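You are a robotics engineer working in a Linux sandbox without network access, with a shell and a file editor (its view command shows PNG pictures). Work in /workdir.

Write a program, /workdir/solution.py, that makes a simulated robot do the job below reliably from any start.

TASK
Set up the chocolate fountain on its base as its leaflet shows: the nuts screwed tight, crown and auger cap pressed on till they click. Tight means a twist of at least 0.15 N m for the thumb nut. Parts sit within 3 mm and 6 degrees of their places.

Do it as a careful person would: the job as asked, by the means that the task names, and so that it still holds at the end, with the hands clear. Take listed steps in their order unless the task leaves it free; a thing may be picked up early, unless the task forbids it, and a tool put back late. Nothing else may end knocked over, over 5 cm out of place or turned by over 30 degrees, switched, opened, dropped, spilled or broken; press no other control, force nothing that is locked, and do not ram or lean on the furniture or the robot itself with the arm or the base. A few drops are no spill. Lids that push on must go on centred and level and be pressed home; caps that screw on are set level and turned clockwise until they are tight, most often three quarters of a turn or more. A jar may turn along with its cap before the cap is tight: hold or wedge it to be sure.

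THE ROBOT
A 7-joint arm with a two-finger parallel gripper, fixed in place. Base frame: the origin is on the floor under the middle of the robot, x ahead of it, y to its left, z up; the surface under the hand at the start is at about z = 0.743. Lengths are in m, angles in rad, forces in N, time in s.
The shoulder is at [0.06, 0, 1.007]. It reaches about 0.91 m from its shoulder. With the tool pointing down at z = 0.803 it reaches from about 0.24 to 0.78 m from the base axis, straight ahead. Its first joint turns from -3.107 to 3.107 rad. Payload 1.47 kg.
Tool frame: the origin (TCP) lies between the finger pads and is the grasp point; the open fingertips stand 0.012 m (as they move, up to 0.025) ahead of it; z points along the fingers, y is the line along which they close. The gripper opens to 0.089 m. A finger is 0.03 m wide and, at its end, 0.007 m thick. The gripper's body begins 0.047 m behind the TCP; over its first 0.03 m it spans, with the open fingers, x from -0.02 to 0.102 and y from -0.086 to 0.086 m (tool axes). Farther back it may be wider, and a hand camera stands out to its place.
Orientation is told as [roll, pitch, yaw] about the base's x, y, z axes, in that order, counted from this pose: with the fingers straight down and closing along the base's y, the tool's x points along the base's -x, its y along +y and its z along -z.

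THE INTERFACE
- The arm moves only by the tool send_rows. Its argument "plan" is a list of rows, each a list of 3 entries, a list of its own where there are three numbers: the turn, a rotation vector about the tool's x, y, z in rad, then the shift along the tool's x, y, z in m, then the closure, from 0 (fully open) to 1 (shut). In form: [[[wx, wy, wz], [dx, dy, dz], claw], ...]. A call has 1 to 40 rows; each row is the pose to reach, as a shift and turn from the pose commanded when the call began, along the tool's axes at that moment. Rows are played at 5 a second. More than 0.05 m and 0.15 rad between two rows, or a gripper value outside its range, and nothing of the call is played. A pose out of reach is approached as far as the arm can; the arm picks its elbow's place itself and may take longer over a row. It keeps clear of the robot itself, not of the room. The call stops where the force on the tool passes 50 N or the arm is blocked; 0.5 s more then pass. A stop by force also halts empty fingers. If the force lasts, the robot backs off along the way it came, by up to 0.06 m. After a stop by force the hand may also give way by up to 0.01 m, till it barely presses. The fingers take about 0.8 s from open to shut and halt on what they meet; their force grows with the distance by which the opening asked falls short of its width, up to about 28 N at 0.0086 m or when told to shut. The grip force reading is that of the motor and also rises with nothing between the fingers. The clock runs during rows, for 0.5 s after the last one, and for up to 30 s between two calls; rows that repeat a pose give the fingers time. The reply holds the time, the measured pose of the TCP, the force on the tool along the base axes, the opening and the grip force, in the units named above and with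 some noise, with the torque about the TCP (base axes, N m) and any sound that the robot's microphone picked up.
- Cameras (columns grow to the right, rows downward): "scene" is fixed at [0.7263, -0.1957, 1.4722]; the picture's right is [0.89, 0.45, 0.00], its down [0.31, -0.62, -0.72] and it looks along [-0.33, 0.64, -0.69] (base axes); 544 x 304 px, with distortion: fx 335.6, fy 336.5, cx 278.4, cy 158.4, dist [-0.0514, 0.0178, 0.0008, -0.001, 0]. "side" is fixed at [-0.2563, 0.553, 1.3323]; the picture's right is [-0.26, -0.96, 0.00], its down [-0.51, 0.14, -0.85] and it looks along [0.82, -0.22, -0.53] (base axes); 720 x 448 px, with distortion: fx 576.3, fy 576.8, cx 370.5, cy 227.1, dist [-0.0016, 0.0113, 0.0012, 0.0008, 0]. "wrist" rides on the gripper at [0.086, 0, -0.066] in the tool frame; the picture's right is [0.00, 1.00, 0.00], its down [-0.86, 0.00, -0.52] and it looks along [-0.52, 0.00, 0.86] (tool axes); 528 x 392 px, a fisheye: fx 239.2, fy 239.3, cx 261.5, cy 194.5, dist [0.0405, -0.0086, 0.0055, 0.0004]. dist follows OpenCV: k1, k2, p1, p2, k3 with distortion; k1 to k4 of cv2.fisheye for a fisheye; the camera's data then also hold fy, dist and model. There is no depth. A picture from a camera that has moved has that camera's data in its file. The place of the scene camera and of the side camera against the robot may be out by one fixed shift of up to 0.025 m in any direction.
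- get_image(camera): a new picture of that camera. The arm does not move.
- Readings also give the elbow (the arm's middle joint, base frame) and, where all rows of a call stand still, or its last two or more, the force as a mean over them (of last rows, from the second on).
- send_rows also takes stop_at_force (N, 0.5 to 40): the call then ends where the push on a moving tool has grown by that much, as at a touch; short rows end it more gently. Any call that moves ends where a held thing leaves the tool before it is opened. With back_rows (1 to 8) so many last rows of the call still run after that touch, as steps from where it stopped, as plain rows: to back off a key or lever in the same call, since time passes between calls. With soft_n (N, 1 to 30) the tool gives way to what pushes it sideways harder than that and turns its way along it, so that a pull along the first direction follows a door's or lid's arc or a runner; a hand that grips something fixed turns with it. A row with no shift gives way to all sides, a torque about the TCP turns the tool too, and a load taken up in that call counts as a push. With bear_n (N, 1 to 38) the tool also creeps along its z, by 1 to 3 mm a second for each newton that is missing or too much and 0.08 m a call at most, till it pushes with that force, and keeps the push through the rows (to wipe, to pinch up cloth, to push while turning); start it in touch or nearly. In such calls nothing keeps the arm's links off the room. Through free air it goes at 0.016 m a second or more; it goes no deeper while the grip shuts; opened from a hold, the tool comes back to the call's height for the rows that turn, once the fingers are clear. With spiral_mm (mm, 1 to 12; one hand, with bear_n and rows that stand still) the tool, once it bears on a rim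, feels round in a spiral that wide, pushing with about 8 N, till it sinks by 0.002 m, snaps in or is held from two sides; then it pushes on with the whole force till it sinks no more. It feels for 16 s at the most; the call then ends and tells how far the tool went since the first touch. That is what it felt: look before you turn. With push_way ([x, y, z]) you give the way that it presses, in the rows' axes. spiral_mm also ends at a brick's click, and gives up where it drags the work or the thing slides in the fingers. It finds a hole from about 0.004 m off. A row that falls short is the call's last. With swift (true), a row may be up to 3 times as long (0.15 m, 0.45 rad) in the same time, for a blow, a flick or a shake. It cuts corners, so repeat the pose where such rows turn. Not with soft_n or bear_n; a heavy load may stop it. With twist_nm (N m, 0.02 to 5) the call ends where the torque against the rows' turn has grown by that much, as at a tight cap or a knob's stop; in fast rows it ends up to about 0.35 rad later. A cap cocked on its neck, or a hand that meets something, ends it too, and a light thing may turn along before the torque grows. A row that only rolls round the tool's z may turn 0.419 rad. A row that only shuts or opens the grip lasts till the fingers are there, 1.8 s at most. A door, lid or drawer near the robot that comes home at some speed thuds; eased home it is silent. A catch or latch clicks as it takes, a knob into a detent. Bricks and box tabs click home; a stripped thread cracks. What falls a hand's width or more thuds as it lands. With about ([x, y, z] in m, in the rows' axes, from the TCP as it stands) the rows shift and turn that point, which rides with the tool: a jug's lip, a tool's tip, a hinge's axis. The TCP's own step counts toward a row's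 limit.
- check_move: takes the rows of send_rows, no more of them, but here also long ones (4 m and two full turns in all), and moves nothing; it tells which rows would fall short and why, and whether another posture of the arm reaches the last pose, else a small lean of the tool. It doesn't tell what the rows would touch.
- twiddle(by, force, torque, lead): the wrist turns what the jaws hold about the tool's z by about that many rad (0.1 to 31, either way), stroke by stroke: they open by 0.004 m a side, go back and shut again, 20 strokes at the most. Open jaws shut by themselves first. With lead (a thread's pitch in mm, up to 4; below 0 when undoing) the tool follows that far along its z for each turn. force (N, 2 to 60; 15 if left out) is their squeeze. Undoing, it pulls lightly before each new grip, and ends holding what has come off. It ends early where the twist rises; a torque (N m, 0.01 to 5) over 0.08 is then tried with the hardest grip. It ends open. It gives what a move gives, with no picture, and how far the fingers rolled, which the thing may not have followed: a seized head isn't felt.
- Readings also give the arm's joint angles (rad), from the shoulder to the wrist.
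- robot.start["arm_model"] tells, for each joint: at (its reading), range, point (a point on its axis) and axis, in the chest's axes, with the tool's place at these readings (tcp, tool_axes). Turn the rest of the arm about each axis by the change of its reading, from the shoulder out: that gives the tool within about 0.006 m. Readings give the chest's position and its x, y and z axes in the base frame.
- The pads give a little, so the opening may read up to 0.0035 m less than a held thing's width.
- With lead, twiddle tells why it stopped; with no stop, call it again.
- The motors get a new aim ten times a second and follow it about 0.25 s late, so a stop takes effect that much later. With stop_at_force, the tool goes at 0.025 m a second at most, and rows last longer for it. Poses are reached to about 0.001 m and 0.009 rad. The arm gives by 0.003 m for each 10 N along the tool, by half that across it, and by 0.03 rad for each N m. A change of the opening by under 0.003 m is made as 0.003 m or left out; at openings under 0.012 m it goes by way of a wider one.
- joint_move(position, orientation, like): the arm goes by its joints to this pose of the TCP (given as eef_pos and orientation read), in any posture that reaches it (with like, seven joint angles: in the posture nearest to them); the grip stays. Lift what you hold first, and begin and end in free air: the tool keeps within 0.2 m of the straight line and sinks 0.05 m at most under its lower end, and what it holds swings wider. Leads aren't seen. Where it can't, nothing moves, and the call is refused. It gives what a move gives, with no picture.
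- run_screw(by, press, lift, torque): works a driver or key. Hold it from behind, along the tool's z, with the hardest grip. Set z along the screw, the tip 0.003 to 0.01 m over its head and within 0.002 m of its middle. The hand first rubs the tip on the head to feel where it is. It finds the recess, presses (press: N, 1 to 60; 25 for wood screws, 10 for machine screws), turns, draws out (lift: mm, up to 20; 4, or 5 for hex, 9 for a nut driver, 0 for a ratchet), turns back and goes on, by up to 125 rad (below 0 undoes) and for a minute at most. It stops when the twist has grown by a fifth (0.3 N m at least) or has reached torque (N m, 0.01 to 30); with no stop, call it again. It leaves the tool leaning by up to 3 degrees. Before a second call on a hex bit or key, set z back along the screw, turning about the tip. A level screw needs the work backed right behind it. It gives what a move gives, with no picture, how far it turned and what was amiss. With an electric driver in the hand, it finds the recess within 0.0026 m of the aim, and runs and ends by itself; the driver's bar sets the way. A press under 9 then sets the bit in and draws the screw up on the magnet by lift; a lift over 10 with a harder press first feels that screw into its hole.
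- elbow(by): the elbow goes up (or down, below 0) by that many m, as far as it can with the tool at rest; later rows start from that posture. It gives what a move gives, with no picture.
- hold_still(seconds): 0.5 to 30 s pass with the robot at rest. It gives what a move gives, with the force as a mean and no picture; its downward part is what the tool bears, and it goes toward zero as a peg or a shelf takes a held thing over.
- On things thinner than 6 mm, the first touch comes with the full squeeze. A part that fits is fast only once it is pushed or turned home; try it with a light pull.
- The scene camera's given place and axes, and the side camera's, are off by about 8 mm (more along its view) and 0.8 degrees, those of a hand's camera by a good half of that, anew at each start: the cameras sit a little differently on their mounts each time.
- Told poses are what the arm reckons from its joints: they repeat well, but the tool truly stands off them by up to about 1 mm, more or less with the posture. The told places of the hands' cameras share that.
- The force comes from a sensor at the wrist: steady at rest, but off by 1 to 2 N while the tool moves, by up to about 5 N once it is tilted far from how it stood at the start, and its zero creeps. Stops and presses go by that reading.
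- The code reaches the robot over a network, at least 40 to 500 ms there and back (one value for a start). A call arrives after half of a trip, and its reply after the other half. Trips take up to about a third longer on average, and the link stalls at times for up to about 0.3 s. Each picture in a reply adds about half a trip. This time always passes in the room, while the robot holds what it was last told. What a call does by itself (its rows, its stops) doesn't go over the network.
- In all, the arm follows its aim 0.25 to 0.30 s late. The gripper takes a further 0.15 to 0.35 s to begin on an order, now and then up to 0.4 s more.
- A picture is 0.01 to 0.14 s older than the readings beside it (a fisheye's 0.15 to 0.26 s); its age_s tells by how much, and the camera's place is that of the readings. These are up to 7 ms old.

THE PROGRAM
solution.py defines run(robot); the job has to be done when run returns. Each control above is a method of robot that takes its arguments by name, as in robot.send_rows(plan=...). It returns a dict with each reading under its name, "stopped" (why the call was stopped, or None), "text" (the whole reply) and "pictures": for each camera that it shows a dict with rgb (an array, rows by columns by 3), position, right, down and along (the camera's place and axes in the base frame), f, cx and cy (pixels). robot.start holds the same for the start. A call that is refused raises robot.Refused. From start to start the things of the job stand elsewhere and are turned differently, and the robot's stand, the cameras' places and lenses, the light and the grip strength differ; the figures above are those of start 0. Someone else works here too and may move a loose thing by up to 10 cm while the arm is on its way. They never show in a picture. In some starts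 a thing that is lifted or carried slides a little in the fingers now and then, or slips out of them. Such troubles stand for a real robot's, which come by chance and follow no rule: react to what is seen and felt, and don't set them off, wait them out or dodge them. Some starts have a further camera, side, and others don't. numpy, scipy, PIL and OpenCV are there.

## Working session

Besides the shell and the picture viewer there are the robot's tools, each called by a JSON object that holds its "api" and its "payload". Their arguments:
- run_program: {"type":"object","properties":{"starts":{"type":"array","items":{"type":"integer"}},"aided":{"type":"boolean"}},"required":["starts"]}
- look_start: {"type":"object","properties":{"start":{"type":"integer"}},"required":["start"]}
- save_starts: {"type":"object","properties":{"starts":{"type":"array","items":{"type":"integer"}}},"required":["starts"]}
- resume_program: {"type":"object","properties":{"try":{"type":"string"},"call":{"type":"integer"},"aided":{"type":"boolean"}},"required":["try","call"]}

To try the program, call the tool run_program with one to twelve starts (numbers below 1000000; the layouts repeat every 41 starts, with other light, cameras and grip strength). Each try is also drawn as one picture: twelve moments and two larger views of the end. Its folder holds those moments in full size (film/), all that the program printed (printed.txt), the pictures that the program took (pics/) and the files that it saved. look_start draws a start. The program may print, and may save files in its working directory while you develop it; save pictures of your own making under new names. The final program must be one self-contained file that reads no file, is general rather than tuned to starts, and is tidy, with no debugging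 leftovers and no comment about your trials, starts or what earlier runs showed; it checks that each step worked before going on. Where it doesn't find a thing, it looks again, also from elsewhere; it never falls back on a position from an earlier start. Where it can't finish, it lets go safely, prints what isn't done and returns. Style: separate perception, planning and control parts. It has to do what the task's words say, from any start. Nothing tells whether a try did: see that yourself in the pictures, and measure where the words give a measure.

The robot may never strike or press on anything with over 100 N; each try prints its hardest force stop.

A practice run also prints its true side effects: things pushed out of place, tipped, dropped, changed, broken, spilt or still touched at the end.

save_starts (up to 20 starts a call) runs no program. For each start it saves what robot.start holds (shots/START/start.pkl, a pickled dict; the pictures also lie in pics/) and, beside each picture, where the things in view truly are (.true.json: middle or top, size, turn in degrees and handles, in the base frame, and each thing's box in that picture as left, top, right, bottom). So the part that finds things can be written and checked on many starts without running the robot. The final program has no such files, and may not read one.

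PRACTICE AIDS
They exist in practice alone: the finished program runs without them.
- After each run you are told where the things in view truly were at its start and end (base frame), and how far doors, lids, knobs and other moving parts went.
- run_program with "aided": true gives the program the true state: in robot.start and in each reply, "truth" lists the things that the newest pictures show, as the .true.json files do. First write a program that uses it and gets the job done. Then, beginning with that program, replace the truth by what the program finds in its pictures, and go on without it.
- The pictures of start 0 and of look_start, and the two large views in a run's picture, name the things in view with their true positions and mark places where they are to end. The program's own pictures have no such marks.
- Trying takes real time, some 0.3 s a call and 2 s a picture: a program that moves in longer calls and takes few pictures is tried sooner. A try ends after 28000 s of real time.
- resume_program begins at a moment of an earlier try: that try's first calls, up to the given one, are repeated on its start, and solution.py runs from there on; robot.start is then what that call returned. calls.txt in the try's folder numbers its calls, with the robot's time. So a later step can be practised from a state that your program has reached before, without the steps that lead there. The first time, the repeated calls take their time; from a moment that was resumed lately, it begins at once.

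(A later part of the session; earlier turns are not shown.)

```bash
cd /workdir && ls dev dev/src | head -60 && cat dev/build.sh && cat dev/resume.py && wc -l dev/src/*.py
```

```text
dev:
L
T
V
base0.py
build.sh
cal0.py
cam0.py
chaos.sh
circ0.py
ed.py
exp
fing0.py
kin0.py
lib.py
resume.py
src
src_026
src_027
src_028
src_030
src_031
src_033
src_038
t1.py
t10.py
t11.py
t12.py
t13.py
t14.py
t15.py
t16.py
t17.py
t18.py
t19.py
t2.py
t20.py
t21.py
t22.py
t23.py
t24.py
t25.py
t26.py
t27.py
t28.py
t29.py
t3.py
t30.py
t31.py
t32.py
t33.py
t34.py
t35.py
t36.py
t37.py
t38.py
t39.py
t4.py
t40.py
t41.py
#!/bin/bash
# build.sh [final]
cd /workdir; cat dev/src/*.py > solution.py; [ "$1" = final ] || cat dev/tail.py >> solution.py; python3 -m py_compile solution.py && wc -l solution.py
# resume.py RUN_startN view stop_after : builds a solution.py that goes on from the state logged with that view
import sys,subprocess
exec(open('/workdir/dev/lib.py').read())
run,k,stop=sys.argv[1],int(sys.argv[2]),int(sys.argv[3]); v=lv(run,k); n=int(run.split('start')[1])
s=pickle.load(open(f'/workdir/shots/{n%41}/start.pkl','rb')) if os.path.exists(f'/workdir/shots/{n%41}/start.pkl') else None
subprocess.run(['/workdir/dev/build.sh']); P=lambda p:f'Pose({p.p.tolist()},{p.R.tolist()})'
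open('/workdir/solution.py','a').write(f'''
_init=Job.__init__; _fit_next=Job.fit_next
def _init2(s,robot):
    for key,value in {({k:s[k] for k in ('arm_model','chest position','chest axes')})!r}.items(): robot.start.setdefault(key,value)
    _init(s,robot); ALL={{x.name:x for x in [BASE]+LEAFLET}}
    s.mount={P(Pose(*v.d['mount']))}; s.calibrated=True; s.scene.mat={P(v.mat)}; s.scene.mat_colour=np.array({v.d['mat_colour'].tolist()})
    s.scene.built=[{','.join(f'Thing(ALL[{t.shape.name!r}],{P(t.pose)})' for t in v.built)}]
    s.left=s.left[len(s.scene.built)-1:]; s.arm.claw=s.arm.claw_for(s.arm.width)
    s.open_studs=[a for a in s.open_studs if not any(t.shape is NUT and norm(level(t.pose.p-s.nut_seat(a).pose.p))<.01 for t in s.scene.built)]
def _fit_next2(s):
    if 13-len(s.left)>={stop} or s.setbacks>5: print('stop at',13-len(s.left)); s.left=[]; return
    _fit_next(s)
Job.__init__=_init2; Job.fit_next=_fit_next2
''')
print('call',v.d['call'],[t.shape.name for t in v.built])
    16 dev/src/00_head.py
   114 dev/src/10_geometry.py
   241 dev/src/20_shapes.py
    80 dev/src/30_views.py
   244 dev/src/31_fit.py
   308 dev/src/32_search.py
    59 dev/src/33_scene.py
    83 dev/src/34_tracking.py
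    80 dev/src/41_kinematics.py
   458 dev/src/42_planner.py
   140 dev/src/50_arm.py
   353 dev/src/60_worker.py
   398 dev/src/70_job.py
  2574 total
```

```bash
cd /workdir && cp -r dev/src dev/src_040
cat dev/src/00_head.py dev/src/70_job.py
```

```text
"""Sets up the chocolate fountain on its base, in the order of its leaflet.

The order is: shaft seal, auger, tower, three thumb nuts, crumb screen, the four tiers from
the largest to the smallest, crown, auger cap.

The file has five parts: geometry and shapes, perception, planning, control, and the job.
Lengths are in m unless a table says mm, angles in rad, forces in N.
"""
import contextlib
import itertools

import cv2
import numpy as np
from scipy.ndimage import distance_transform_edt, gaussian_filter1d
from scipy.optimize import least_squares
from scipy.spatial.transform import Rotation
# ======================================================================================
# The job
# ======================================================================================

LEAFLET = [SEAL, AUGER, TOWER, NUT, NUT, NUT, SCREEN, *TIERS, CROWN, CAP]
TIER_HEIGHTS = [36.3, 65.5, 93.3, 119.5]  # mm over the bowl's floor
MOST_SETBACKS = 12
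THREAD_PITCH = 1 * MM
TIGHT = 0.17  # N m, a little over what the task asks for
LEAST_STROKE = 38 * DEG


class NutDriver:
    """Turns a nut on a stud clockwise with the fingers, stroke by stroke."""

    def __init__(self, arm, nut, stud, stroke):
        self.arm, self.nut, self.stud = arm, nut, stud
        self.first, self.last = stroke
        self.height = np.clip(nut.pose.p[2] - stud.p[2], 0, 6.5 * MM)
        self.grip = GRIPS[NUT]

    def tool(self, heading, sunk=0.0):
        return self.stud @ upright(max(self.height - sunk, 0) * UP, heading) @ next(self.grip.variants())

    @property
    def heading(self):
        return wrap(heading_of(self.stud.R.T @ self.arm.aim.R[:, 1]) + np.pi / 2)

    def arc(self, end, step):
        """Tool poses from the present heading to another; clockwise, they follow the thread."""
        start = self.heading
        return [self.tool(heading, max(start - heading, 0) / (2 * np.pi) * THREAD_PITCH)
                for heading in np.linspace(start, end, int(abs(end - start) / step) + 2)[1:]]

    def go_back(self, shut):
        """Lets go of the nut, goes back to the start of the stroke, and may take it anew."""
        arm, opened = self.arm, self.arm.claw_for(self.grip.release)
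        poses = [arm.aim] + self.arc(self.first, 20 * DEG) + [self.tool(self.first)] * 3
        if not arm.play(poses, [opened] * (len(poses) - 1) + [1.0 if shut else opened], swift=True):
            raise Trouble(f"the hand was stopped at a thumb nut: {arm.stopped}")
        if shut and not self.grip.holds(arm.width):
            raise Trouble("the thumb nut is not on its stud")

    def drive(self):
        arm, unloaded, turned = self.arm, self.arm.force, 0.0
        due = 2 * np.pi * (self.height / THREAD_PITCH + 1.5)
        while turned < due + 4 * np.pi:
            self.go_back(shut=True)
            arm.give_way(unloaded)
            poses = self.arc(self.last, 8 * DEG)
            free = arm.play(poses + poses[-1:], twist_nm=0.2)
            if free:
                arm.give_way(unloaded)
            angle = max(self.first - self.heading, 0)
            turned += max(angle, 20 * DEG)
            self.height = max(self.height - angle / (2 * np.pi) * THREAD_PITCH, 0)
            self.nut.pose = self.stud.shifted(self.height * UP)
            if (not free or turned > due) and self.tighten():
                arm.open(self.grip.release)
                arm.play(self.arc((self.first + self.last) / 2, 7 * DEG))
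                return
        raise Trouble("a thumb nut does not get tight")

    def tighten(self):
        """Turns on in small steps and measures the twist; tells whether the nut bore enough."""
        arm = self.arm
        self.go_back(shut=False)
        arm.rest(1.0)
        unloaded, twists = arm.twist_about(self.stud.p), []
        arm.open(0)
        for pose in self.arc(max(self.last, self.first - 36 * DEG), 3 * DEG):
            arm.play([pose] * 3)
            twists.append(arm.twist_about(self.stud.p) - unloaded)
            if sum(twists[-3:]) / 3 > 1.35 * TIGHT or arm.stopped:
                break
        return sum(sorted(twists)[-3:]) / 3 >= TIGHT


class Job(Worker):
    """The leaflet's steps: each part is fetched, put on its seat, made fast and checked."""

    def __init__(self, robot):
        super().__init__(robot)
        self.left = list(LEAFLET)
        self.open_studs = list(STUD_HEADINGS)
        self.home = None  # where the base stood before it was moved
        self.seat = None  # of the part in work
        self.placed = None  # that part, once it has been let go on its seat
        self.lost_over_seat = False  # whether it was over its seat at the last setback
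        self.clicks = 0  # how many had been heard before it was put on
        self.setbacks = 0  # how often it has gone wrong

    def run(self):
        while self.left:
            try:
                if self.setbacks:
                    self.recover(afresh=self.setbacks % 2 == 0)
                self.fit_next()
                self.setbacks = 0
            except Trouble as trouble:
                self.setbacks += 1
                if self.setbacks > MOST_SETBACKS:
                    raise
                print(f"Once more: {trouble}.")

    def fit_next(self):
        shape, scene = self.left[0], self.scene
        if not self.placed and not self.held and (scene.stale or not scene.find(shape)):
            self.survey(self.left)
            self.placed = self.seat and self.fallen_onto(self.seat)
        if not self.placed:
            self.seat = self.seat_for(shape)
            if self.held and not self.suits(self.seat):
                self.put_down()
            if not self.held:
                self.fetch(self.seat)
            self.put_on(self.seat)
        thing, seat = self.placed, self.seat
        self.make_fast(thing, seat)
        if not self.sits(thing, seat):
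            raise Trouble(f"the {shape.name} does not sit right")
        thing.pose, self.placed, self.seat = seat.pose, None, None
        self.grasps, self.surveys, self.lost_over_seat = [], 0, False
        scene.loose.remove(thing)
        scene.built.append(thing)
        self.left.pop(0)
        if shape is NUT:
            self.open_studs.remove(seat.stud)

    # -- after a setback

    def recover(self, afresh):
        """Gets the hand free and looks again. With `afresh`, the part is taken anew."""
        scene = self.scene
        self.arm.rest(1.0)
        if self.seat and (self.held or self.placed):
            place = self.held_pose().p if self.held else self.seat.pose.p
            self.lost_over_seat = norm(level(place - self.seat.pose.p)) < 0.04
        if self.held and self.arm.width > EMPTY:
            self.lift_clear()
            seen = self.still_holds()
            self.refind_fountain()
            if afresh or not seen:
                self.put_down()
            if not seen:
                scene.loose = []
            return
        self.held = None
        self.arm.open(self.arm.width + 6 * MM)
        self.rise(0.06)
        if self.placed:
            self.refind_fountain()
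            if self.sits(self.placed, self.seat) or self.seat.is_under(self.placed):
                if afresh and self.placed.shape is not NUT and not self.seat.holds(self.placed):
                    self.placed = None
                return
        self.placed, scene.loose = None, []

    def fallen_onto(self, seat):
        """The part for a seat, if it has ended up there after all."""
        scene = self.scene
        if self.lost_over_seat and seat.shape in scene.missing(self.left):
            thing = Thing(seat.shape, seat.pose)
            least = 0.45 if seat.shape in TIERS + [CROWN] else 0.3  # the tower's own rings look much like these
            scene.loose.append(thing)
            self.sits(thing, seat, least)
            if thing.share < least or not seat.is_under(thing):
                scene.loose.remove(thing)
        return next((thing for thing in scene.find(seat.shape) if seat.is_under(thing) and not thing.toppled), None)

    def withdraw(self):
        """Sets down what the hand still holds, and takes the hand clear."""
        if self.held:
            with contextlib.suppress(Trouble):
                self.lift_clear()
                self.put_down()
        if self.held:
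            self.arm.advance(-0.4 * UP)
        self.arm.open(self.arm.width + 6 * MM)
        self.rise(0.08)

    def still_holds(self):
        try:
            self.check_held()
        except Trouble:
            return False
        return True

    # -- putting a part on

    def seat_for(self, shape):
        base = self.scene.base
        if shape is SEAL:
            return Seat(base, shape, 0, [30], slack=20.5)
        if shape is AUGER:
            return Seat(base, shape, 10, [30], leeway=42 * DEG)
        if shape is TOWER:
            return Seat(base, shape, -0.5, [PIN_TOP + 8, 25], period=shape.period)
        if shape is NUT:
            return self.nut_seat(self.reachable_stud())
        if shape is SCREEN:
            if self.home:
                self.turn_base_back()
            return Seat(base, shape, 0, [PIN_TOP + 14, 30])
        if shape in TIERS:
            return Seat(base, shape, TIER_HEIGHTS[TIERS.index(shape)], [PIN_TOP + 8])
        return Seat(base, shape, 149 if shape is CROWN else 157.3, [PIN_TOP + 6], slack=5)

    def fetch(self, seat):
        """Takes the part for a seat.

        What hems it in is set aside first, and so is the part itself till it can be gripped as it has to be.
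        """
        for _ in range(5):
            things = self.scene.find(seat.shape)
            if not things:
                raise Trouble(f"the {seat.shape.name} is not to be found")
            thing = self.planner.first_to_take(things)
            if thing is seat.base:
                self.slide_base_off(things[0])
                continue
            toppled = thing.toppled
            self.pick(thing, seat if thing in things and seat.shape is not NUT else None)
            if norm(level(thing.pose.p - seat.base.pose.p)) < BASE.radius:
                self.lift_clear()
            if self.suits(seat):
                return
            self.put_down()
            if toppled or thing.toppled or self.scene.stale:
                self.survey(self.left)
        raise Trouble(f"the {seat.shape.name} cannot be gripped as it has to be")

    def suits(self, seat):
        """Whether the hand holds the part for a seat, and so that it can put it on."""
        if self.held.shape is not seat.shape or self.held.toppled and seat.shape in SMALL:
            return False
        if seat.shape is NUT:
            lean_off = righting_lean(self.in_hand.axis) - GRIPS[NUT].leans[0]
            return abs(lean_off) < 7 * DEG and self.arm.width < GRIPS[NUT].width + 1 * MM
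        return self.planner.turn_for(seat, self.in_hand, self.held) is not None

    def put_on(self, seat):
        """Lowers the held part onto its seat and lets go."""
        self.clicks = self.arm.clicks
        if seat.shape is NUT:
            return self.start_nut(seat)
        seat.turn(self.planner.turn_for(seat, self.in_hand, self.held))
        self.bring(seat)
        if seat.shape is AUGER:
            self.feel_square(seat)
        self.lower_to(seat, -2 * MM, seat.slack + 2 * MM, DEG * np.array([0, 2, -2] if seat.shape is TOWER else [0]))
        self.placed = self.release()

    def feel_square(self, seat):
        """Turns the auger till it sinks onto the shaft's square, and on to the middle of its play."""
        arm, axis = self.arm, seat.pose.p
        self.lower_to(seat, 3 * MM, 10 * MM)
        arm.move(arm.aim.shifted(-2.5 * MM * UP))
        for angle in (-48 * DEG, 100 * DEG):
            if arm.turn_to_stop(axis, angle, 0.12):
                break
        first = arm.pose
        if not arm.turn_to_stop(axis, -np.sign(angle) * 35 * DEG, 0.12):
            raise Trouble("the auger does not take the shaft")
        arm.move(arm.aim.toward(first, 0.5), turn=3 * DEG)
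        seat.turn(wrap(self.held_pose().yaw - seat.pose.yaw))

    def make_fast(self, thing, seat):
        if thing.shape is SEAL:
            self.press_seal(seat)
        elif thing.shape is NUT:
            self.screw_down(thing, seat)
        elif thing.shape is CROWN:
            self.click_on(thing, seat, 17 * MM)
        elif thing.shape is CAP:
            self.click_on(thing, seat, CAP.top + 2 * MM)

    def press_seal(self, seat):
        """Pushes the seal down its shaft. Where it jams, it is eased and pushed anew a little elsewhere."""
        top = seat.pose @ (SEAL.top * UP)
        for k, limit in enumerate((22, 25, 28)):
            point = top + 16 * MM * UP + SEARCH[(3 * self.setbacks + k) % 7]
            if self.press(point, limit + self.setbacks, lambda: self.fingertip_height() < top[2] + 0.2 * MM):
                break
        self.rise(0.03)
        self.arm.open(0.04)

    def click_on(self, thing, seat, height):
        """Presses a part down, with the fingertips that high on it, till it clicks.

        After a setback the fingertips are set a little elsewhere.
        """
        if self.arm.clicks > self.clicks:
            return
        self.check_fountain([self.look()], [thing])
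        thing.pose = seat.pose
        self.press(seat.pose @ (height * UP + SEARCH[self.setbacks]), 43, lambda: self.arm.clicks > self.clicks,
                   in_funnel=thing.shape is CROWN)
        self.rise(0.025)
        self.arm.open(0.07)
        if self.arm.clicks == self.clicks:
            raise Trouble(f"the {thing.shape.name} did not click")

    # -- the nuts

    def nut_seat(self, stud):
        return Seat(self.scene.base, NUT, 4, [23], stud=stud)

    def stroke_at(self, pose):
        first, last = self.planner.stroke(pose)
        return first - last

    def start_nut(self, seat):
        """Sets the held nut on its stud and turns it a little, so that the thread takes."""
        arm = self.arm
        first, last = self.planner.stroke(seat.pose)
        seat.turn((first + last) / 2 - heading_of(self.in_hand.inverse().R[:, 1]) - np.pi / 2)
        self.bring(seat)
        self.lower_to(seat, 4 * MM, 4.5 * MM)
        arm.turn_to_stop(seat.pose.p, (last - first) / 2, 0.2)
        self.placed = self.release(rise=0)

    def screw_down(self, nut, seat):
        stud = self.nut_seat(seat.stud).pose.shifted(level(nut.pose.p - seat.pose.p))
        if self.stroke_at(stud) < 12 * DEG:
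            raise Trouble("the hand has no room to turn a thumb nut")
        driver = NutDriver(self.arm, nut, stud, self.planner.stroke(stud))
        middle = driver.tool((driver.first + driver.last) / 2)
        if self.arm.pose.p[2] > middle.p[2] + 0.01:
            self.travel(middle.shifted(0.025 * UP), driver.grip.release)
            if self.arm.advance(-0.025 * UP):
                raise Trouble("the fingers met something on their way to a thumb nut")
        driver.drive()
        self.rise(0.025)

    def reachable_stud(self):
        """A stud without a nut at which the hand has room to turn. The base is turned if need be."""
        for attempt in range(4):
            stud = max(self.open_studs, key=lambda stud: self.stroke_at(self.nut_seat(stud).pose))
            pose, base = self.nut_seat(stud).pose, self.scene.base.pose
            if self.stroke_at(pose) >= LEAST_STROKE:
                return stud
            self.home = self.home or base
            place = self.home.p - 0.025 * direction(self.arm.kinematics.outward(base.p))
            trusts = (0.3, 1) if attempt else (1,)  # how much of the slide toward the robot is counted on
            for trust, angle in itertools.product(trusts, sorted(np.arange(-100, 101, 10) * DEG, key=abs)):
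                moved = pose.turned(angle * UP, base.p).shifted(trust * (place - base.p))
                if self.stroke_at(moved) > 1.4 * LEAST_STROKE:
                    self.turn_base(angle, place)
                    break
        raise Trouble("a stud is out of reach")

    def turn_base(self, angle, place):
        """Pinches the bowl's rim and draws the base round; it lags a little behind the fingers."""
        arm = self.arm
        if self.held:
            self.put_down()
        (before, *tools, after), end = self.planner.rim_path(angle + 3.5 * DEG * np.sign(angle), place)
        self.travel(before, RIM_OPENING)
        if arm.advance(tools[0].p - before.p, 5, 5 * MM):
            arm.move(before)
            raise Trouble("the fingers met something at the bowl's rim")
        arm.open(0)
        if arm.width > EMPTY:
            arm.play([pose for a, b in itertools.pairwise(tools) for pose in line(a, b, 5 * MM, 2.5 * DEG)] + tools[-1:])
            carry(self.scene.built, end)
        arm.open(RIM_OPENING)
        arm.move(arm.aim.shifted(-0.04 * arm.aim.axis), 0.01)
        self.refind_fountain()

    def slide_base_off(self, thing):
        """Slides the base a little away from a part that has ended up under its bowl."""
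        base = self.scene.base.pose
        self.home = self.home or base
        self.turn_base(0.0, self.home.p + 0.035 * unit(level(base.p - thing.middle)))

    def turn_base_back(self):
        """Brings the base back home, or as much nearer as the hand needs to stand upright over it."""
        home, shoulder = self.home, self.arm.kinematics.shoulder
        outward = level(home.p - shoulder)
        nearer = np.clip(norm(outward) - UPRIGHT_REACH, 0, 0.028)
        for _ in range(4):
            base = self.scene.base.pose
            angle = wrap(home.yaw - base.yaw)
            too_far = norm(level(base.p - shoulder)) > max(norm(outward) - nearer, UPRIGHT_REACH) + 0.01
            if abs(angle) < 15 * DEG and norm(home.p - base.p) < max(0.03, nearer + 0.012) and not too_far:
                return
            self.turn_base(angle, home.p - nearer * unit(outward))


def run(robot):
    job = Job(robot)
    try:
        job.run()
    except Trouble as trouble:
        print(f"Stopped: {trouble}. Not done: {', '.join(shape.name for shape in job.left)}.")
    with contextlib.suppress(Trouble):
        job.withdraw()
```

```bash
cd /workdir && cat dev/src/60_worker.py; cat dev/tail.py
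```

```text
SURVEY_ROUNDS = [
    ([(-0.2, -0.09), (0, -0.09), (0.2, -0.09), (0.2, 0.1), (0, 0.1), (-0.2, 0.1)], 8 * DEG),
    ([(-0.3, 0), (-0.1, -0.15), (-0.1, 0.12), (0.1, 0.12), (0.1, -0.15), (0.3, 0)], 22 * DEG),
]
SEARCH = np.r_[np.zeros((1, 3)), 1.1 * MM * direction(DEG * np.array([0, 120, 240, 60, 180, 300])),
               2 * MM * direction(DEG * np.array([30, 150, 270, 90, 210, 330]))]


class Worker:
    """The robot's skills: to travel, look, pick up, put down and press, always checking by eye."""

    def __init__(self, robot):
        self.arm = Arm(robot)
        self.scene = Scene()
        self.planner = Planner(self.arm.kinematics, self.scene)
        self.mount = CAMERA_MOUNT
        self.calibrated = False
        self.held = None
        self.in_hand = None  # the held part's pose in the tool frame
        self.grasps = []  # those tried since the last part was fitted
        self.surveys = 0  # those made since then; each next one looks from elsewhere
        self.sightings = 0  # how many views the fountain's turn rests on

    # -- moving

    def held_pose(self):
        return self.arm.pose @ self.in_hand

    def travel(self, goal, width=None):
        """Goes to a pose by a free way. Empty fingers take the given opening on the way."""
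        arm = self.arm
        if not self.held and abs(arm.joints[2]) > 1.5:
            self.untangle()
        if width is not None:
            arm.claw = arm.claw_for(width)
        for _ in range(3):
            arm.raise_elbow()
            if self.held:
                self.held.pose = self.held_pose()
            poses = self.planner.route(arm.aim, arm.joints, goal, max(arm.width, width or 0), self.held)
            if arm.reach(goal, poses):
                return arm.raise_elbow()
            self.check_load()
            self.untangle()
        raise Trouble(f"the arm does not get there: {arm.stopped}")

    def check_load(self):
        if self.held and (self.arm.dropped or self.arm.width < EMPTY):
            self.arm.dropped = False
            raise Trouble(f"the {self.held.shape.name} left the fingers")

    def untangle(self, turn=0.0):
        """Rises into free air and takes a plain posture there, turned aside if so asked."""
        arm = self.arm
        self.rise(max(0.02, TABLE_Z + 0.38 - arm.pose.p[2]))
        goal, joints = self.planner.resting_pose(arm.pose, turn)
        for elbow in (0, 0.7, -0.7):
            if arm.swing(goal, joints + [0, 0, elbow, 0, 0, 0, 0]):
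                return

    def rise(self, height):
        self.arm.move(self.arm.aim.shifted(height * UP), 0.015)

    # -- looking

    def look(self):
        self.arm.rest()
        if self.held:
            self.held.pose = self.held_pose()
        view = View(self.arm.picture(), self.arm.pose, self.arm.width, self.mount)
        self.watch_tall_parts(view)
        return view

    def watch_tall_parts(self, view):
        """Notices if a tall loose part has been moved. Until the next survey it may stand anywhere."""
        scene = self.scene
        for thing in scene.loose:
            tall = thing.shape.top > 0.1 and norm(level(thing.pose.p - scene.base.pose.p)) > 0.02
            if tall and not scene.stale and is_gone(thing, view, self.in_the_way(thing)):
                scene.beware_of([AUGER, TOWER])
                scene.stale = True

    def look_at(self, point, distance, slant, heading=None, ignore=()):
        self.travel(self.planner.viewpoint(point, distance, slant, heading, ignore), None if self.held else FULL_OPENING)
        return self.look()

    def look_round(self, point, distance, slant, turns, ignore=()):
        """Views of a point from several sides, as far as the hand gets there."""
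        for turn in turns:
            try:
                yield self.look_at(point, distance, slant, self.arm.kinematics.outward(point) + turn, ignore)
            except Trouble:
                self.check_load()

    def in_the_way(self, *things):
        """All that may hide the given things."""
        return self.scene.others(*things) + ([self.held] if self.held and self.held not in things else [])

    def find_mat(self):
        """Finds the mat in the first pictures, else in further ones with the arm elsewhere."""
        pictures = list(self.arm.robot.start["pictures"].values())
        for turn in (0.0, 0.6, -1.2):
            if turn:
                self.untangle(turn)
                pictures += [self.arm.picture(camera) for camera in ("scene", "wrist")]
            mat = find_mat([Picture(data) for data in pictures])
            if mat:
                away = mat.R[:, 1] @ (mat.p - self.arm.kinematics.shoulder) > 0
                return mat if away else mat @ upright([0, 0, 0], np.pi)
        raise Trouble("the mat with the parts is not in sight")

    def survey(self, wanted):
        """Finds the base and the wanted loose parts anew, with further views if some are missing or toppled."""
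        scene, views = self.scene, []
        scene.mat, scene.loose, scene.stale = scene.mat or self.find_mat(), [], False
        scene.beware_of(wanted)
        aside = 0.04 * direction(2.4 * self.surveys) * bool(self.surveys)
        self.surveys += 1
        for spots, slant in SURVEY_ROUNDS:
            for spot in spots:
                with contextlib.suppress(Trouble):
                    views.append(self.look_at(scene.mat @ [*spot, 0] + aside, 0.32, slant))
            if len(views) < 2:
                continue
            if not self.calibrated:
                self.mount = calibrate(views, CAMERA_MOUNT, [4 * MM, 4 * MM, 10 * MM] + [0.012] * 3)[0]
                scene.mat_colour = colour_of_mat(scene.mat, views)
            if not self.find_fountain(views):
                continue
            if not self.calibrated:
                self.mount = calibrate(views, self.mount, [1 * MM] * 3 + [0.007] * 3, [scene.base])[0]
                self.calibrated = True
            scene.loose = detect(wanted, views, scene.top_view(views), scene.built)
            if AUGER in scene.missing(wanted):
                scene.loose += find_lying_auger(views, scene.top_view(views, 0.06), scene.bowl_view(views), scene.things)
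            fallen = [shape for shape in scene.missing(wanted) if shape in SMALL]
            scene.loose += detect(fallen, views, scene.bowl_view(views), scene.built[1:], [scene.base])
            if not scene.missing(wanted) and not any(thing.toppled for thing in scene.find(wanted[0])):
                break
        if not scene.built:
            raise Trouble("the base is not to be found")
        scene.beware_of(scene.missing(wanted))

    def find_fountain(self, views):
        """Looks for the base, with all that is on it, where it was and anywhere else."""
        scene, self.sightings = self.scene, 3
        found = detect([BASE], views, scene.top_view(views), [])
        if not scene.built:
            scene.built = found
            return bool(found)
        before, results = scene.base.pose, []
        for place in [before.p] + [base.pose.p for base in found]:
            carry(scene.built, before.shifted(level(place - before.p)))
            share = fit_fountain(scene.built, nearest_views(views, place), self.in_the_way(*scene.built), 6 * MM, 55 * DEG)
            results.append((share, scene.base.pose))
        share, pose = max(results, key=lambda result: result[0])
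        carry(scene.built, pose if share > 0.25 else before)
        return share > 0.25

    def refind_fountain(self):
        views = []
        for view in self.look_round(self.scene.base.pose.p, 0.33, 22 * DEG, DEG * np.array([-45, 45, 0, 90, -90]),
                                    self.scene.built):
            views.append(view)
            if len(views) > 1 and self.find_fountain(views):
                return
        raise Trouble("the base is not to be found")

    def check_fountain(self, views, ignore=()):
        """Fits the fountain to fresh views, so that it is known as the hand now stands.

        One view shows its turn only roughly, so that is taken as a mean.
        """
        scene = self.scene
        before = scene.base.pose
        others = [thing for thing in self.in_the_way(*scene.built) if thing not in ignore]
        if fit_fountain(scene.built, views, others) < 0.2:
            carry(scene.built, before)
            return False
        self.sightings = min(self.sightings + 1, 6)
        turn = wrap(scene.base.pose.yaw - before.yaw) / self.sightings
        carry(scene.built, upright(scene.base.pose.p, before.yaw + turn))
        fit(scene.built, views, others, [1 * MM, 1 * MM, 0.3 * MM, 0, 0, 0], rounds=2, tries=200)
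        return True

    def check_held(self):
        """Takes a picture and fits the held part in it."""
        view = self.look()
        self.check_load()
        if fit_held(self.held, view) < 0.2 or not GRIPS[self.held.shape].holds(self.arm.width):
            raise Trouble(f"the {self.held.shape.name} is not seen square between the fingers")
        self.in_hand = view.tool.inverse() @ self.held.pose
        return view

    # -- handling

    def come_down(self, tool, width):
        """Goes down to a pose among the tall loose parts by touch, since they may have been moved."""
        tops = [thing.pose.p[2] + thing.shape.top for thing in self.scene.loose if norm(thing.pose.p - tool.p) < 0.35]
        drop = max(tops, default=0) + 0.025 - tool.p[2]
        if drop > 0.02 and np.isfinite(self.arm.kinematics.inverse([tool.shifted(drop * UP)])[1][0]):
            self.travel(tool.shifted(drop * UP), width)
            if self.arm.advance(-drop * UP, 5, 5 * MM):
                raise Trouble("the hand met something on its way down")

    def sight(self, thing, views, view):
        """Adds a view to those of a loose part, and makes sure that the part is still there."""
        scene = self.scene
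        if scene.stale:
            raise Trouble("a tall part is no longer where it was")
        if view.shows(thing, scene.others(thing)):
            views.append(view)
            if not refit(thing, views, scene.others(thing), scene.mat_colour):
                raise Trouble(f"the {thing.shape.name} is no longer where it was")

    def approach(self, thing, seat):
        """Looks twice on the way down to a loose part; gives the tool's pose on it.

        A toppled part is first looked at from one end, to see which way round it lies.
        """
        grip, views = GRIPS[thing.shape], []
        if thing.toppled:
            turn = wrap(heading_of(thing.pose.axis) - self.arm.kinematics.outward(thing.middle), np.pi)
            for view in self.look_round(thing.middle, 0.2, 45 * DEG, [turn], [thing]):
                self.sight(thing, views, view)
        tool = self.planner.grasp(thing, seat, unlike=self.grasps)
        self.grasps.append(tool)
        self.come_down(tool.shifted((grip.lift + 0.03) * UP), grip.opening)
        for height in (grip.lift + 0.03, 0.025):
            self.travel(tool.shifted(height * UP), grip.opening)
            self.sight(thing, views, self.look())
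            tool = self.planner.grasp(thing, seat, near=tool)
        self.travel(tool.shifted(0.025 * UP))
        return tool

    def close_on(self, grip):
        """Shuts the fingers and tells whether they hold. On a soft part they take time to settle."""
        arm, unloaded = self.arm, self.arm.force
        arm.dropped = False
        if not arm.open(grip.squeeze) and not arm.dropped:
            return False
        if grip.squeeze:
            arm.rest(3.0)
        return norm(arm.force - unloaded) < 12 and grip.holds(arm.width)

    def pick(self, thing, seat):
        """Grips a loose part and lifts it a little."""
        arm, scene, grip = self.arm, self.scene, GRIPS[thing.shape]
        tool = self.approach(thing, seat)
        if arm.advance(tool.p - arm.pose.p, step=5 * MM) and arm.pose.p[2] > tool.p[2] + 2 * MM:
            raise Trouble(f"the fingers met something on their way to the {thing.shape.name}")
        if not self.close_on(grip):
            arm.open(grip.opening)
            raise Trouble(f"the fingers did not close well on the {thing.shape.name}")
        scene.loose.remove(thing)
        self.held, self.in_hand = thing, grip.centred(arm.pose.inverse() @ thing.pose)
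        arm.dropped = False
        if not arm.move(arm.aim.shifted(grip.lift * UP), 0.008):
            raise Trouble(f"the {thing.shape.name} did not come up: {arm.stopped}")
        self.check_held()

    def hover(self, pose):
        """Brings the held part to a pose close by."""
        if not self.arm.reach(pose @ self.in_hand.inverse()):
            raise Trouble(f"the {self.held.shape.name} cannot be held over its place")

    def aim_at(self, seat, height):
        """Sets the held part that high over its seat, as both are seen in one picture."""
        for _ in range(3):
            self.hover(seat.pose.shifted(height * UP))
            before, view = self.in_hand, self.check_held()
            if np.greater(before.gap(self.in_hand), (10 * MM, 10 * DEG)).any():
                raise Trouble(f"the {self.held.shape.name} has slid in the fingers")
            in_sight = any(view.shows(thing, self.in_the_way(thing)) for thing in self.scene.built)
            if not self.check_fountain([view]) and in_sight:
                raise Trouble("the fountain is not seen where it was")
            distance, angle = self.held.pose.gap(seat.pose.shifted(height * UP))
            if distance < 1.5 * MM and angle < 2 * DEG:
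                break
        self.hover(seat.pose.shifted(height * UP))

    def bring(self, seat):
        """Carries the held part over its seat and aims it at each stop on the way down."""
        self.travel(seat.pose.shifted(seat.heights[0] * UP) @ self.in_hand.inverse())
        for height in seat.heights:
            self.lower_to(seat, height)
            self.aim_at(seat, height)

    def height_over(self, seat):
        return self.held_pose().p[2] - seat.pose.p[2]

    def lower_to(self, seat, height, slack=2 * MM, turns=(0.0,)):
        """Lowers the held part. Where it catches too high, it tries other turns and places."""
        if self.height_over(seat) < height + 1 * MM:
            return
        for offset, turn in itertools.product(SEARCH, turns):
            if offset.any() or turn:
                self.rise(3 * MM)
                self.hover((seat.pose @ upright(offset, turn)).shifted(self.height_over(seat) * UP))
            self.arm.advance((height - self.height_over(seat)) * UP)
            self.check_load()
            if self.height_over(seat) < height + slack:
                return seat.turn(turn)
        raise Trouble(f"the {self.held.shape.name} does not go down")

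    def release(self, rise=0.03):
        """Lets go of the held part and draws the hand up."""
        thing = self.held
        thing.pose, self.held = self.held_pose(), None
        self.scene.loose.append(thing)
        self.arm.open(GRIPS[thing.shape].release)
        if rise:
            self.rise(rise)
        return thing

    def lift_clear(self):
        """Draws the held part up off the fountain."""
        pose, base = self.held_pose(), self.scene.base.pose
        on_axis = norm(level(pose.p - base.p)) < 0.02 and len(self.scene.built) > 1
        self.rise(max(base.p[2] + (PIN_TOP + 8 if on_axis else 35) * MM - pose.p[2], 0.01))

    def put_down(self):
        """Stands the held part on a free spot of the mat."""
        tool = self.planner.parking(self.held, self.in_hand)
        self.travel(tool.shifted(0.02 * UP))
        self.arm.advance(-0.035 * UP, step=2 * MM)
        self.release(GRIPS[self.held.shape].lift)

    def press(self, point, limit, done, in_funnel=False):
        """Presses on a point from above with the fingertips."""
        self.travel(self.planner.fingertips_over(point, in_funnel), PRESS_OPENING)
        return self.arm.press(limit, done)

    def fingertip_height(self):
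        tool = self.arm.pose
        return (tool @ [0, 0, tip_reach(self.arm.width)])[2] - 14 * MM * abs(tool.R[2, 0])

    def sits(self, thing, seat, least=0.25):
        """Looks whether a part sits on its seat, from where the hand is and then from elsewhere.

        `least` is the share of its outline that has to be found.
        """
        views, top = [], seat.pose @ (thing.shape.top * UP)
        further = self.look_round(top, 0.2, 55 * DEG, (-50 * DEG, 50 * DEG), [thing] if thing.shape is NUT else self.scene.things)
        for view in itertools.chain([self.look()], further):
            views.append(view)
            self.check_fountain([view], [thing])
            share = fit_seated(thing, seat.pose, views, self.in_the_way(thing), self.scene.mat_colour)
            if share > least and seat.holds(thing):
                return True
        return False




# ---------------------------------------------------------------- development only
import pickle, time, traceback, functools
_L=open('log.txt','w'); _S={'n':0,'t':0,'views':[],'truth':{},'depth':0,'job':None}
np.set_printoptions(suppress=True,linewidth=250,precision=1)
def _log(*a): print(f"{_S['n']:4d} {_S['t']:6.1f}",' '*_S['depth'],*a,file=_L,flush=True)
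class _Robot:
    def __init__(s,r): s.r=r; s.start=r.start; s.Refused=r.Refused
    def __getattr__(s,name):
        def call(**k):
            _S['n']+=1
            try: rep=getattr(s.r,name)(**k)
            except s.r.Refused as e: _log('REFUSED',name,e); raise
            _S['t']=rep.get('time_s',_S['t'])
            if name!='get_image':
                extra=[l for l in rep['text'].split('\n') if l.startswith(('heard','stopped'))]
                _log('.',name[:4],len(k.get('plan',())),{a:b for a,b in k.items() if a in('stop_at_force','twist_nm')} or '',np.array(rep['eef_pos'])*1e3,'F',np.array(rep['wrist_force']),'T%.2f'%rep['torque'][2],'h%.1f'%(rep['orientation'][2]/DEG),'w %.1f g %.0f'%(rep['gripper_width']*1e3,rep['grip_force']),'q',np.array(rep['joint angles']),'e%.2f'%rep['elbow'][2],*[e[:90] for e in extra])
            else: _S['truth']=rep.get('truth')
            return rep
        return call
def _fmt(x):
    if isinstance(x,Thing): return f"<{x.shape.name} {x.pose.p*1e3} t{x.pose.tilt/DEG:.1f}"+(f" y{x.pose.yaw/DEG:.1f}" if x.shape.period else '')+f" s{getattr(x,'share',0):.2f}>"
    if isinstance(x,Seat): return f"seat{x.pose.p*1e3}"
    if isinstance(x,Shape): return x.name
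    if isinstance(x,Pose): return f"P{x.p*1e3}h{(heading_of(x.R[:,1])+np.pi/2)/DEG:.0f}/{np.arccos(min(1,abs(x.R[2,2])))/DEG:.0f}"
    if isinstance(x,View): return f"v{x.index}"
    if isinstance(x,(list,tuple)): return '['+' '.join(map(_fmt,x[:15]))+']' if x and not isinstance(x[0],Pose) else '[..]'
    if isinstance(x,(float,np.floating)): return f"{x:.4f}"
    if isinstance(x,np.ndarray): return str(np.round(x,4).tolist())
    return '' if callable(x) else str(x)
def _wrap(cls,name,after=None):
    f=getattr(cls,name)
    @functools.wraps(f)
    def g(s,*a,**k):
        _log('>',name,*map(_fmt,a)); _S['depth']+=1; t=time.process_time()
        try: r=f(s,*a,**k)
        except Trouble as e:
            if not getattr(e,'told',0): _log('TROUBLE',name,e); e.told=1
            raise
        finally: _S['depth']-=1
        _log('<',name,_fmt(r) if r is not None else '',after(s,*a) if after else '',f'cpu{time.process_time()-t:.0f}')
        return r
    setattr(cls,name,g)
_look=Worker.look
def _look2(s):
    v=_look(s); v.index=len(_S['views']); _S['views'].append(1)
    names={id(x):k for k,x in globals().items() if isinstance(x,Shape)}
    things=[(t.shape.name,t.pose.p,t.pose.R,'built' if t in s.scene.built else 'held' if t is s.held else 'loose') for t in s.scene.things+([s.held] if s.held else [])]
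    pickle.dump(dict(rgb=v.rgb,focus=v.focus,centre=v.centre,bend=v.bend,tool=(v.tool.p,v.tool.R),width=v.width,mount=(s.mount.p,s.mount.R),things=things,truth=_S['truth'],call=_S['n'],mat=(s.scene.mat.p,s.scene.mat.R),mat_colour=s.scene.mat_colour),open(f'v{v.index:03d}.pkl','wb'))
    _log('view',v.index); return v
Worker.look=_look2
def _wrapf(name,after):
    f=globals()[name]
    def g(*a,**k):
        pre=after(*a); r=f(*a,**k); _log('=',name,pre,'->',after(*a),_fmt(r)); return r
    globals()[name]=g
for _n in('refit','fit_held','fit_seated'): _wrapf(_n,lambda t,*a:_fmt(t))
_ig=is_gone
def is_gone(t,*a):
    r=_ig(t,*a)
    if r: _log('= GONE',_fmt(t))
    return r
_wrapf('fit_fountain',lambda b,*a:_fmt(b[0]))
_wrap(Worker,'survey',lambda s,*a:_fmt(s.scene.things)+' mount '+str(np.r_[(CAMERA_MOUNT.inverse()@s.mount).p,rotation_vector((CAMERA_MOUNT.inverse()@s.mount).R)]*1e3))
_wrap(Worker,'lower_to',lambda s,seat,*a:'h %.1f'%(s.height_over(seat)*1e3))
_wrap(NutDriver,'tighten',lambda s,*a:'h%.1f '%(s.height*1e3)+str(np.round(np.array(_S['tw'][1:])-_S['tw'][0],2).tolist()+(_S['tw'].clear() or [])))
_S['tw']=[]; _ta=Arm.twist_about
def _ta2(s,p): r=_ta(s,p); _S['tw'].append(r); return r
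Arm.twist_about=_ta2
for _n in('come_down','close_on','put_down','travel','untangle','pick','bring','release','press','sits','refind_fountain','lift_clear'): _wrap(Worker,_n)
for _n in [n for n in vars(Job) if n.startswith(('turn_base','screw_down','recover','feel_','click_on','fallen_','withdraw'))]: _wrap(Job,_n)
_wrap(Job,'fit_next',lambda s:'DONE '+str(13-len(s.left)))
_run=run
def run(robot):
    try: _run(_Robot(robot))
    except Exception: _log(traceback.format_exc()); print(traceback.format_exc()[-200:])
    print('time',_S['t'],'calls',_S['n'],'views',len(_S['views']))
```

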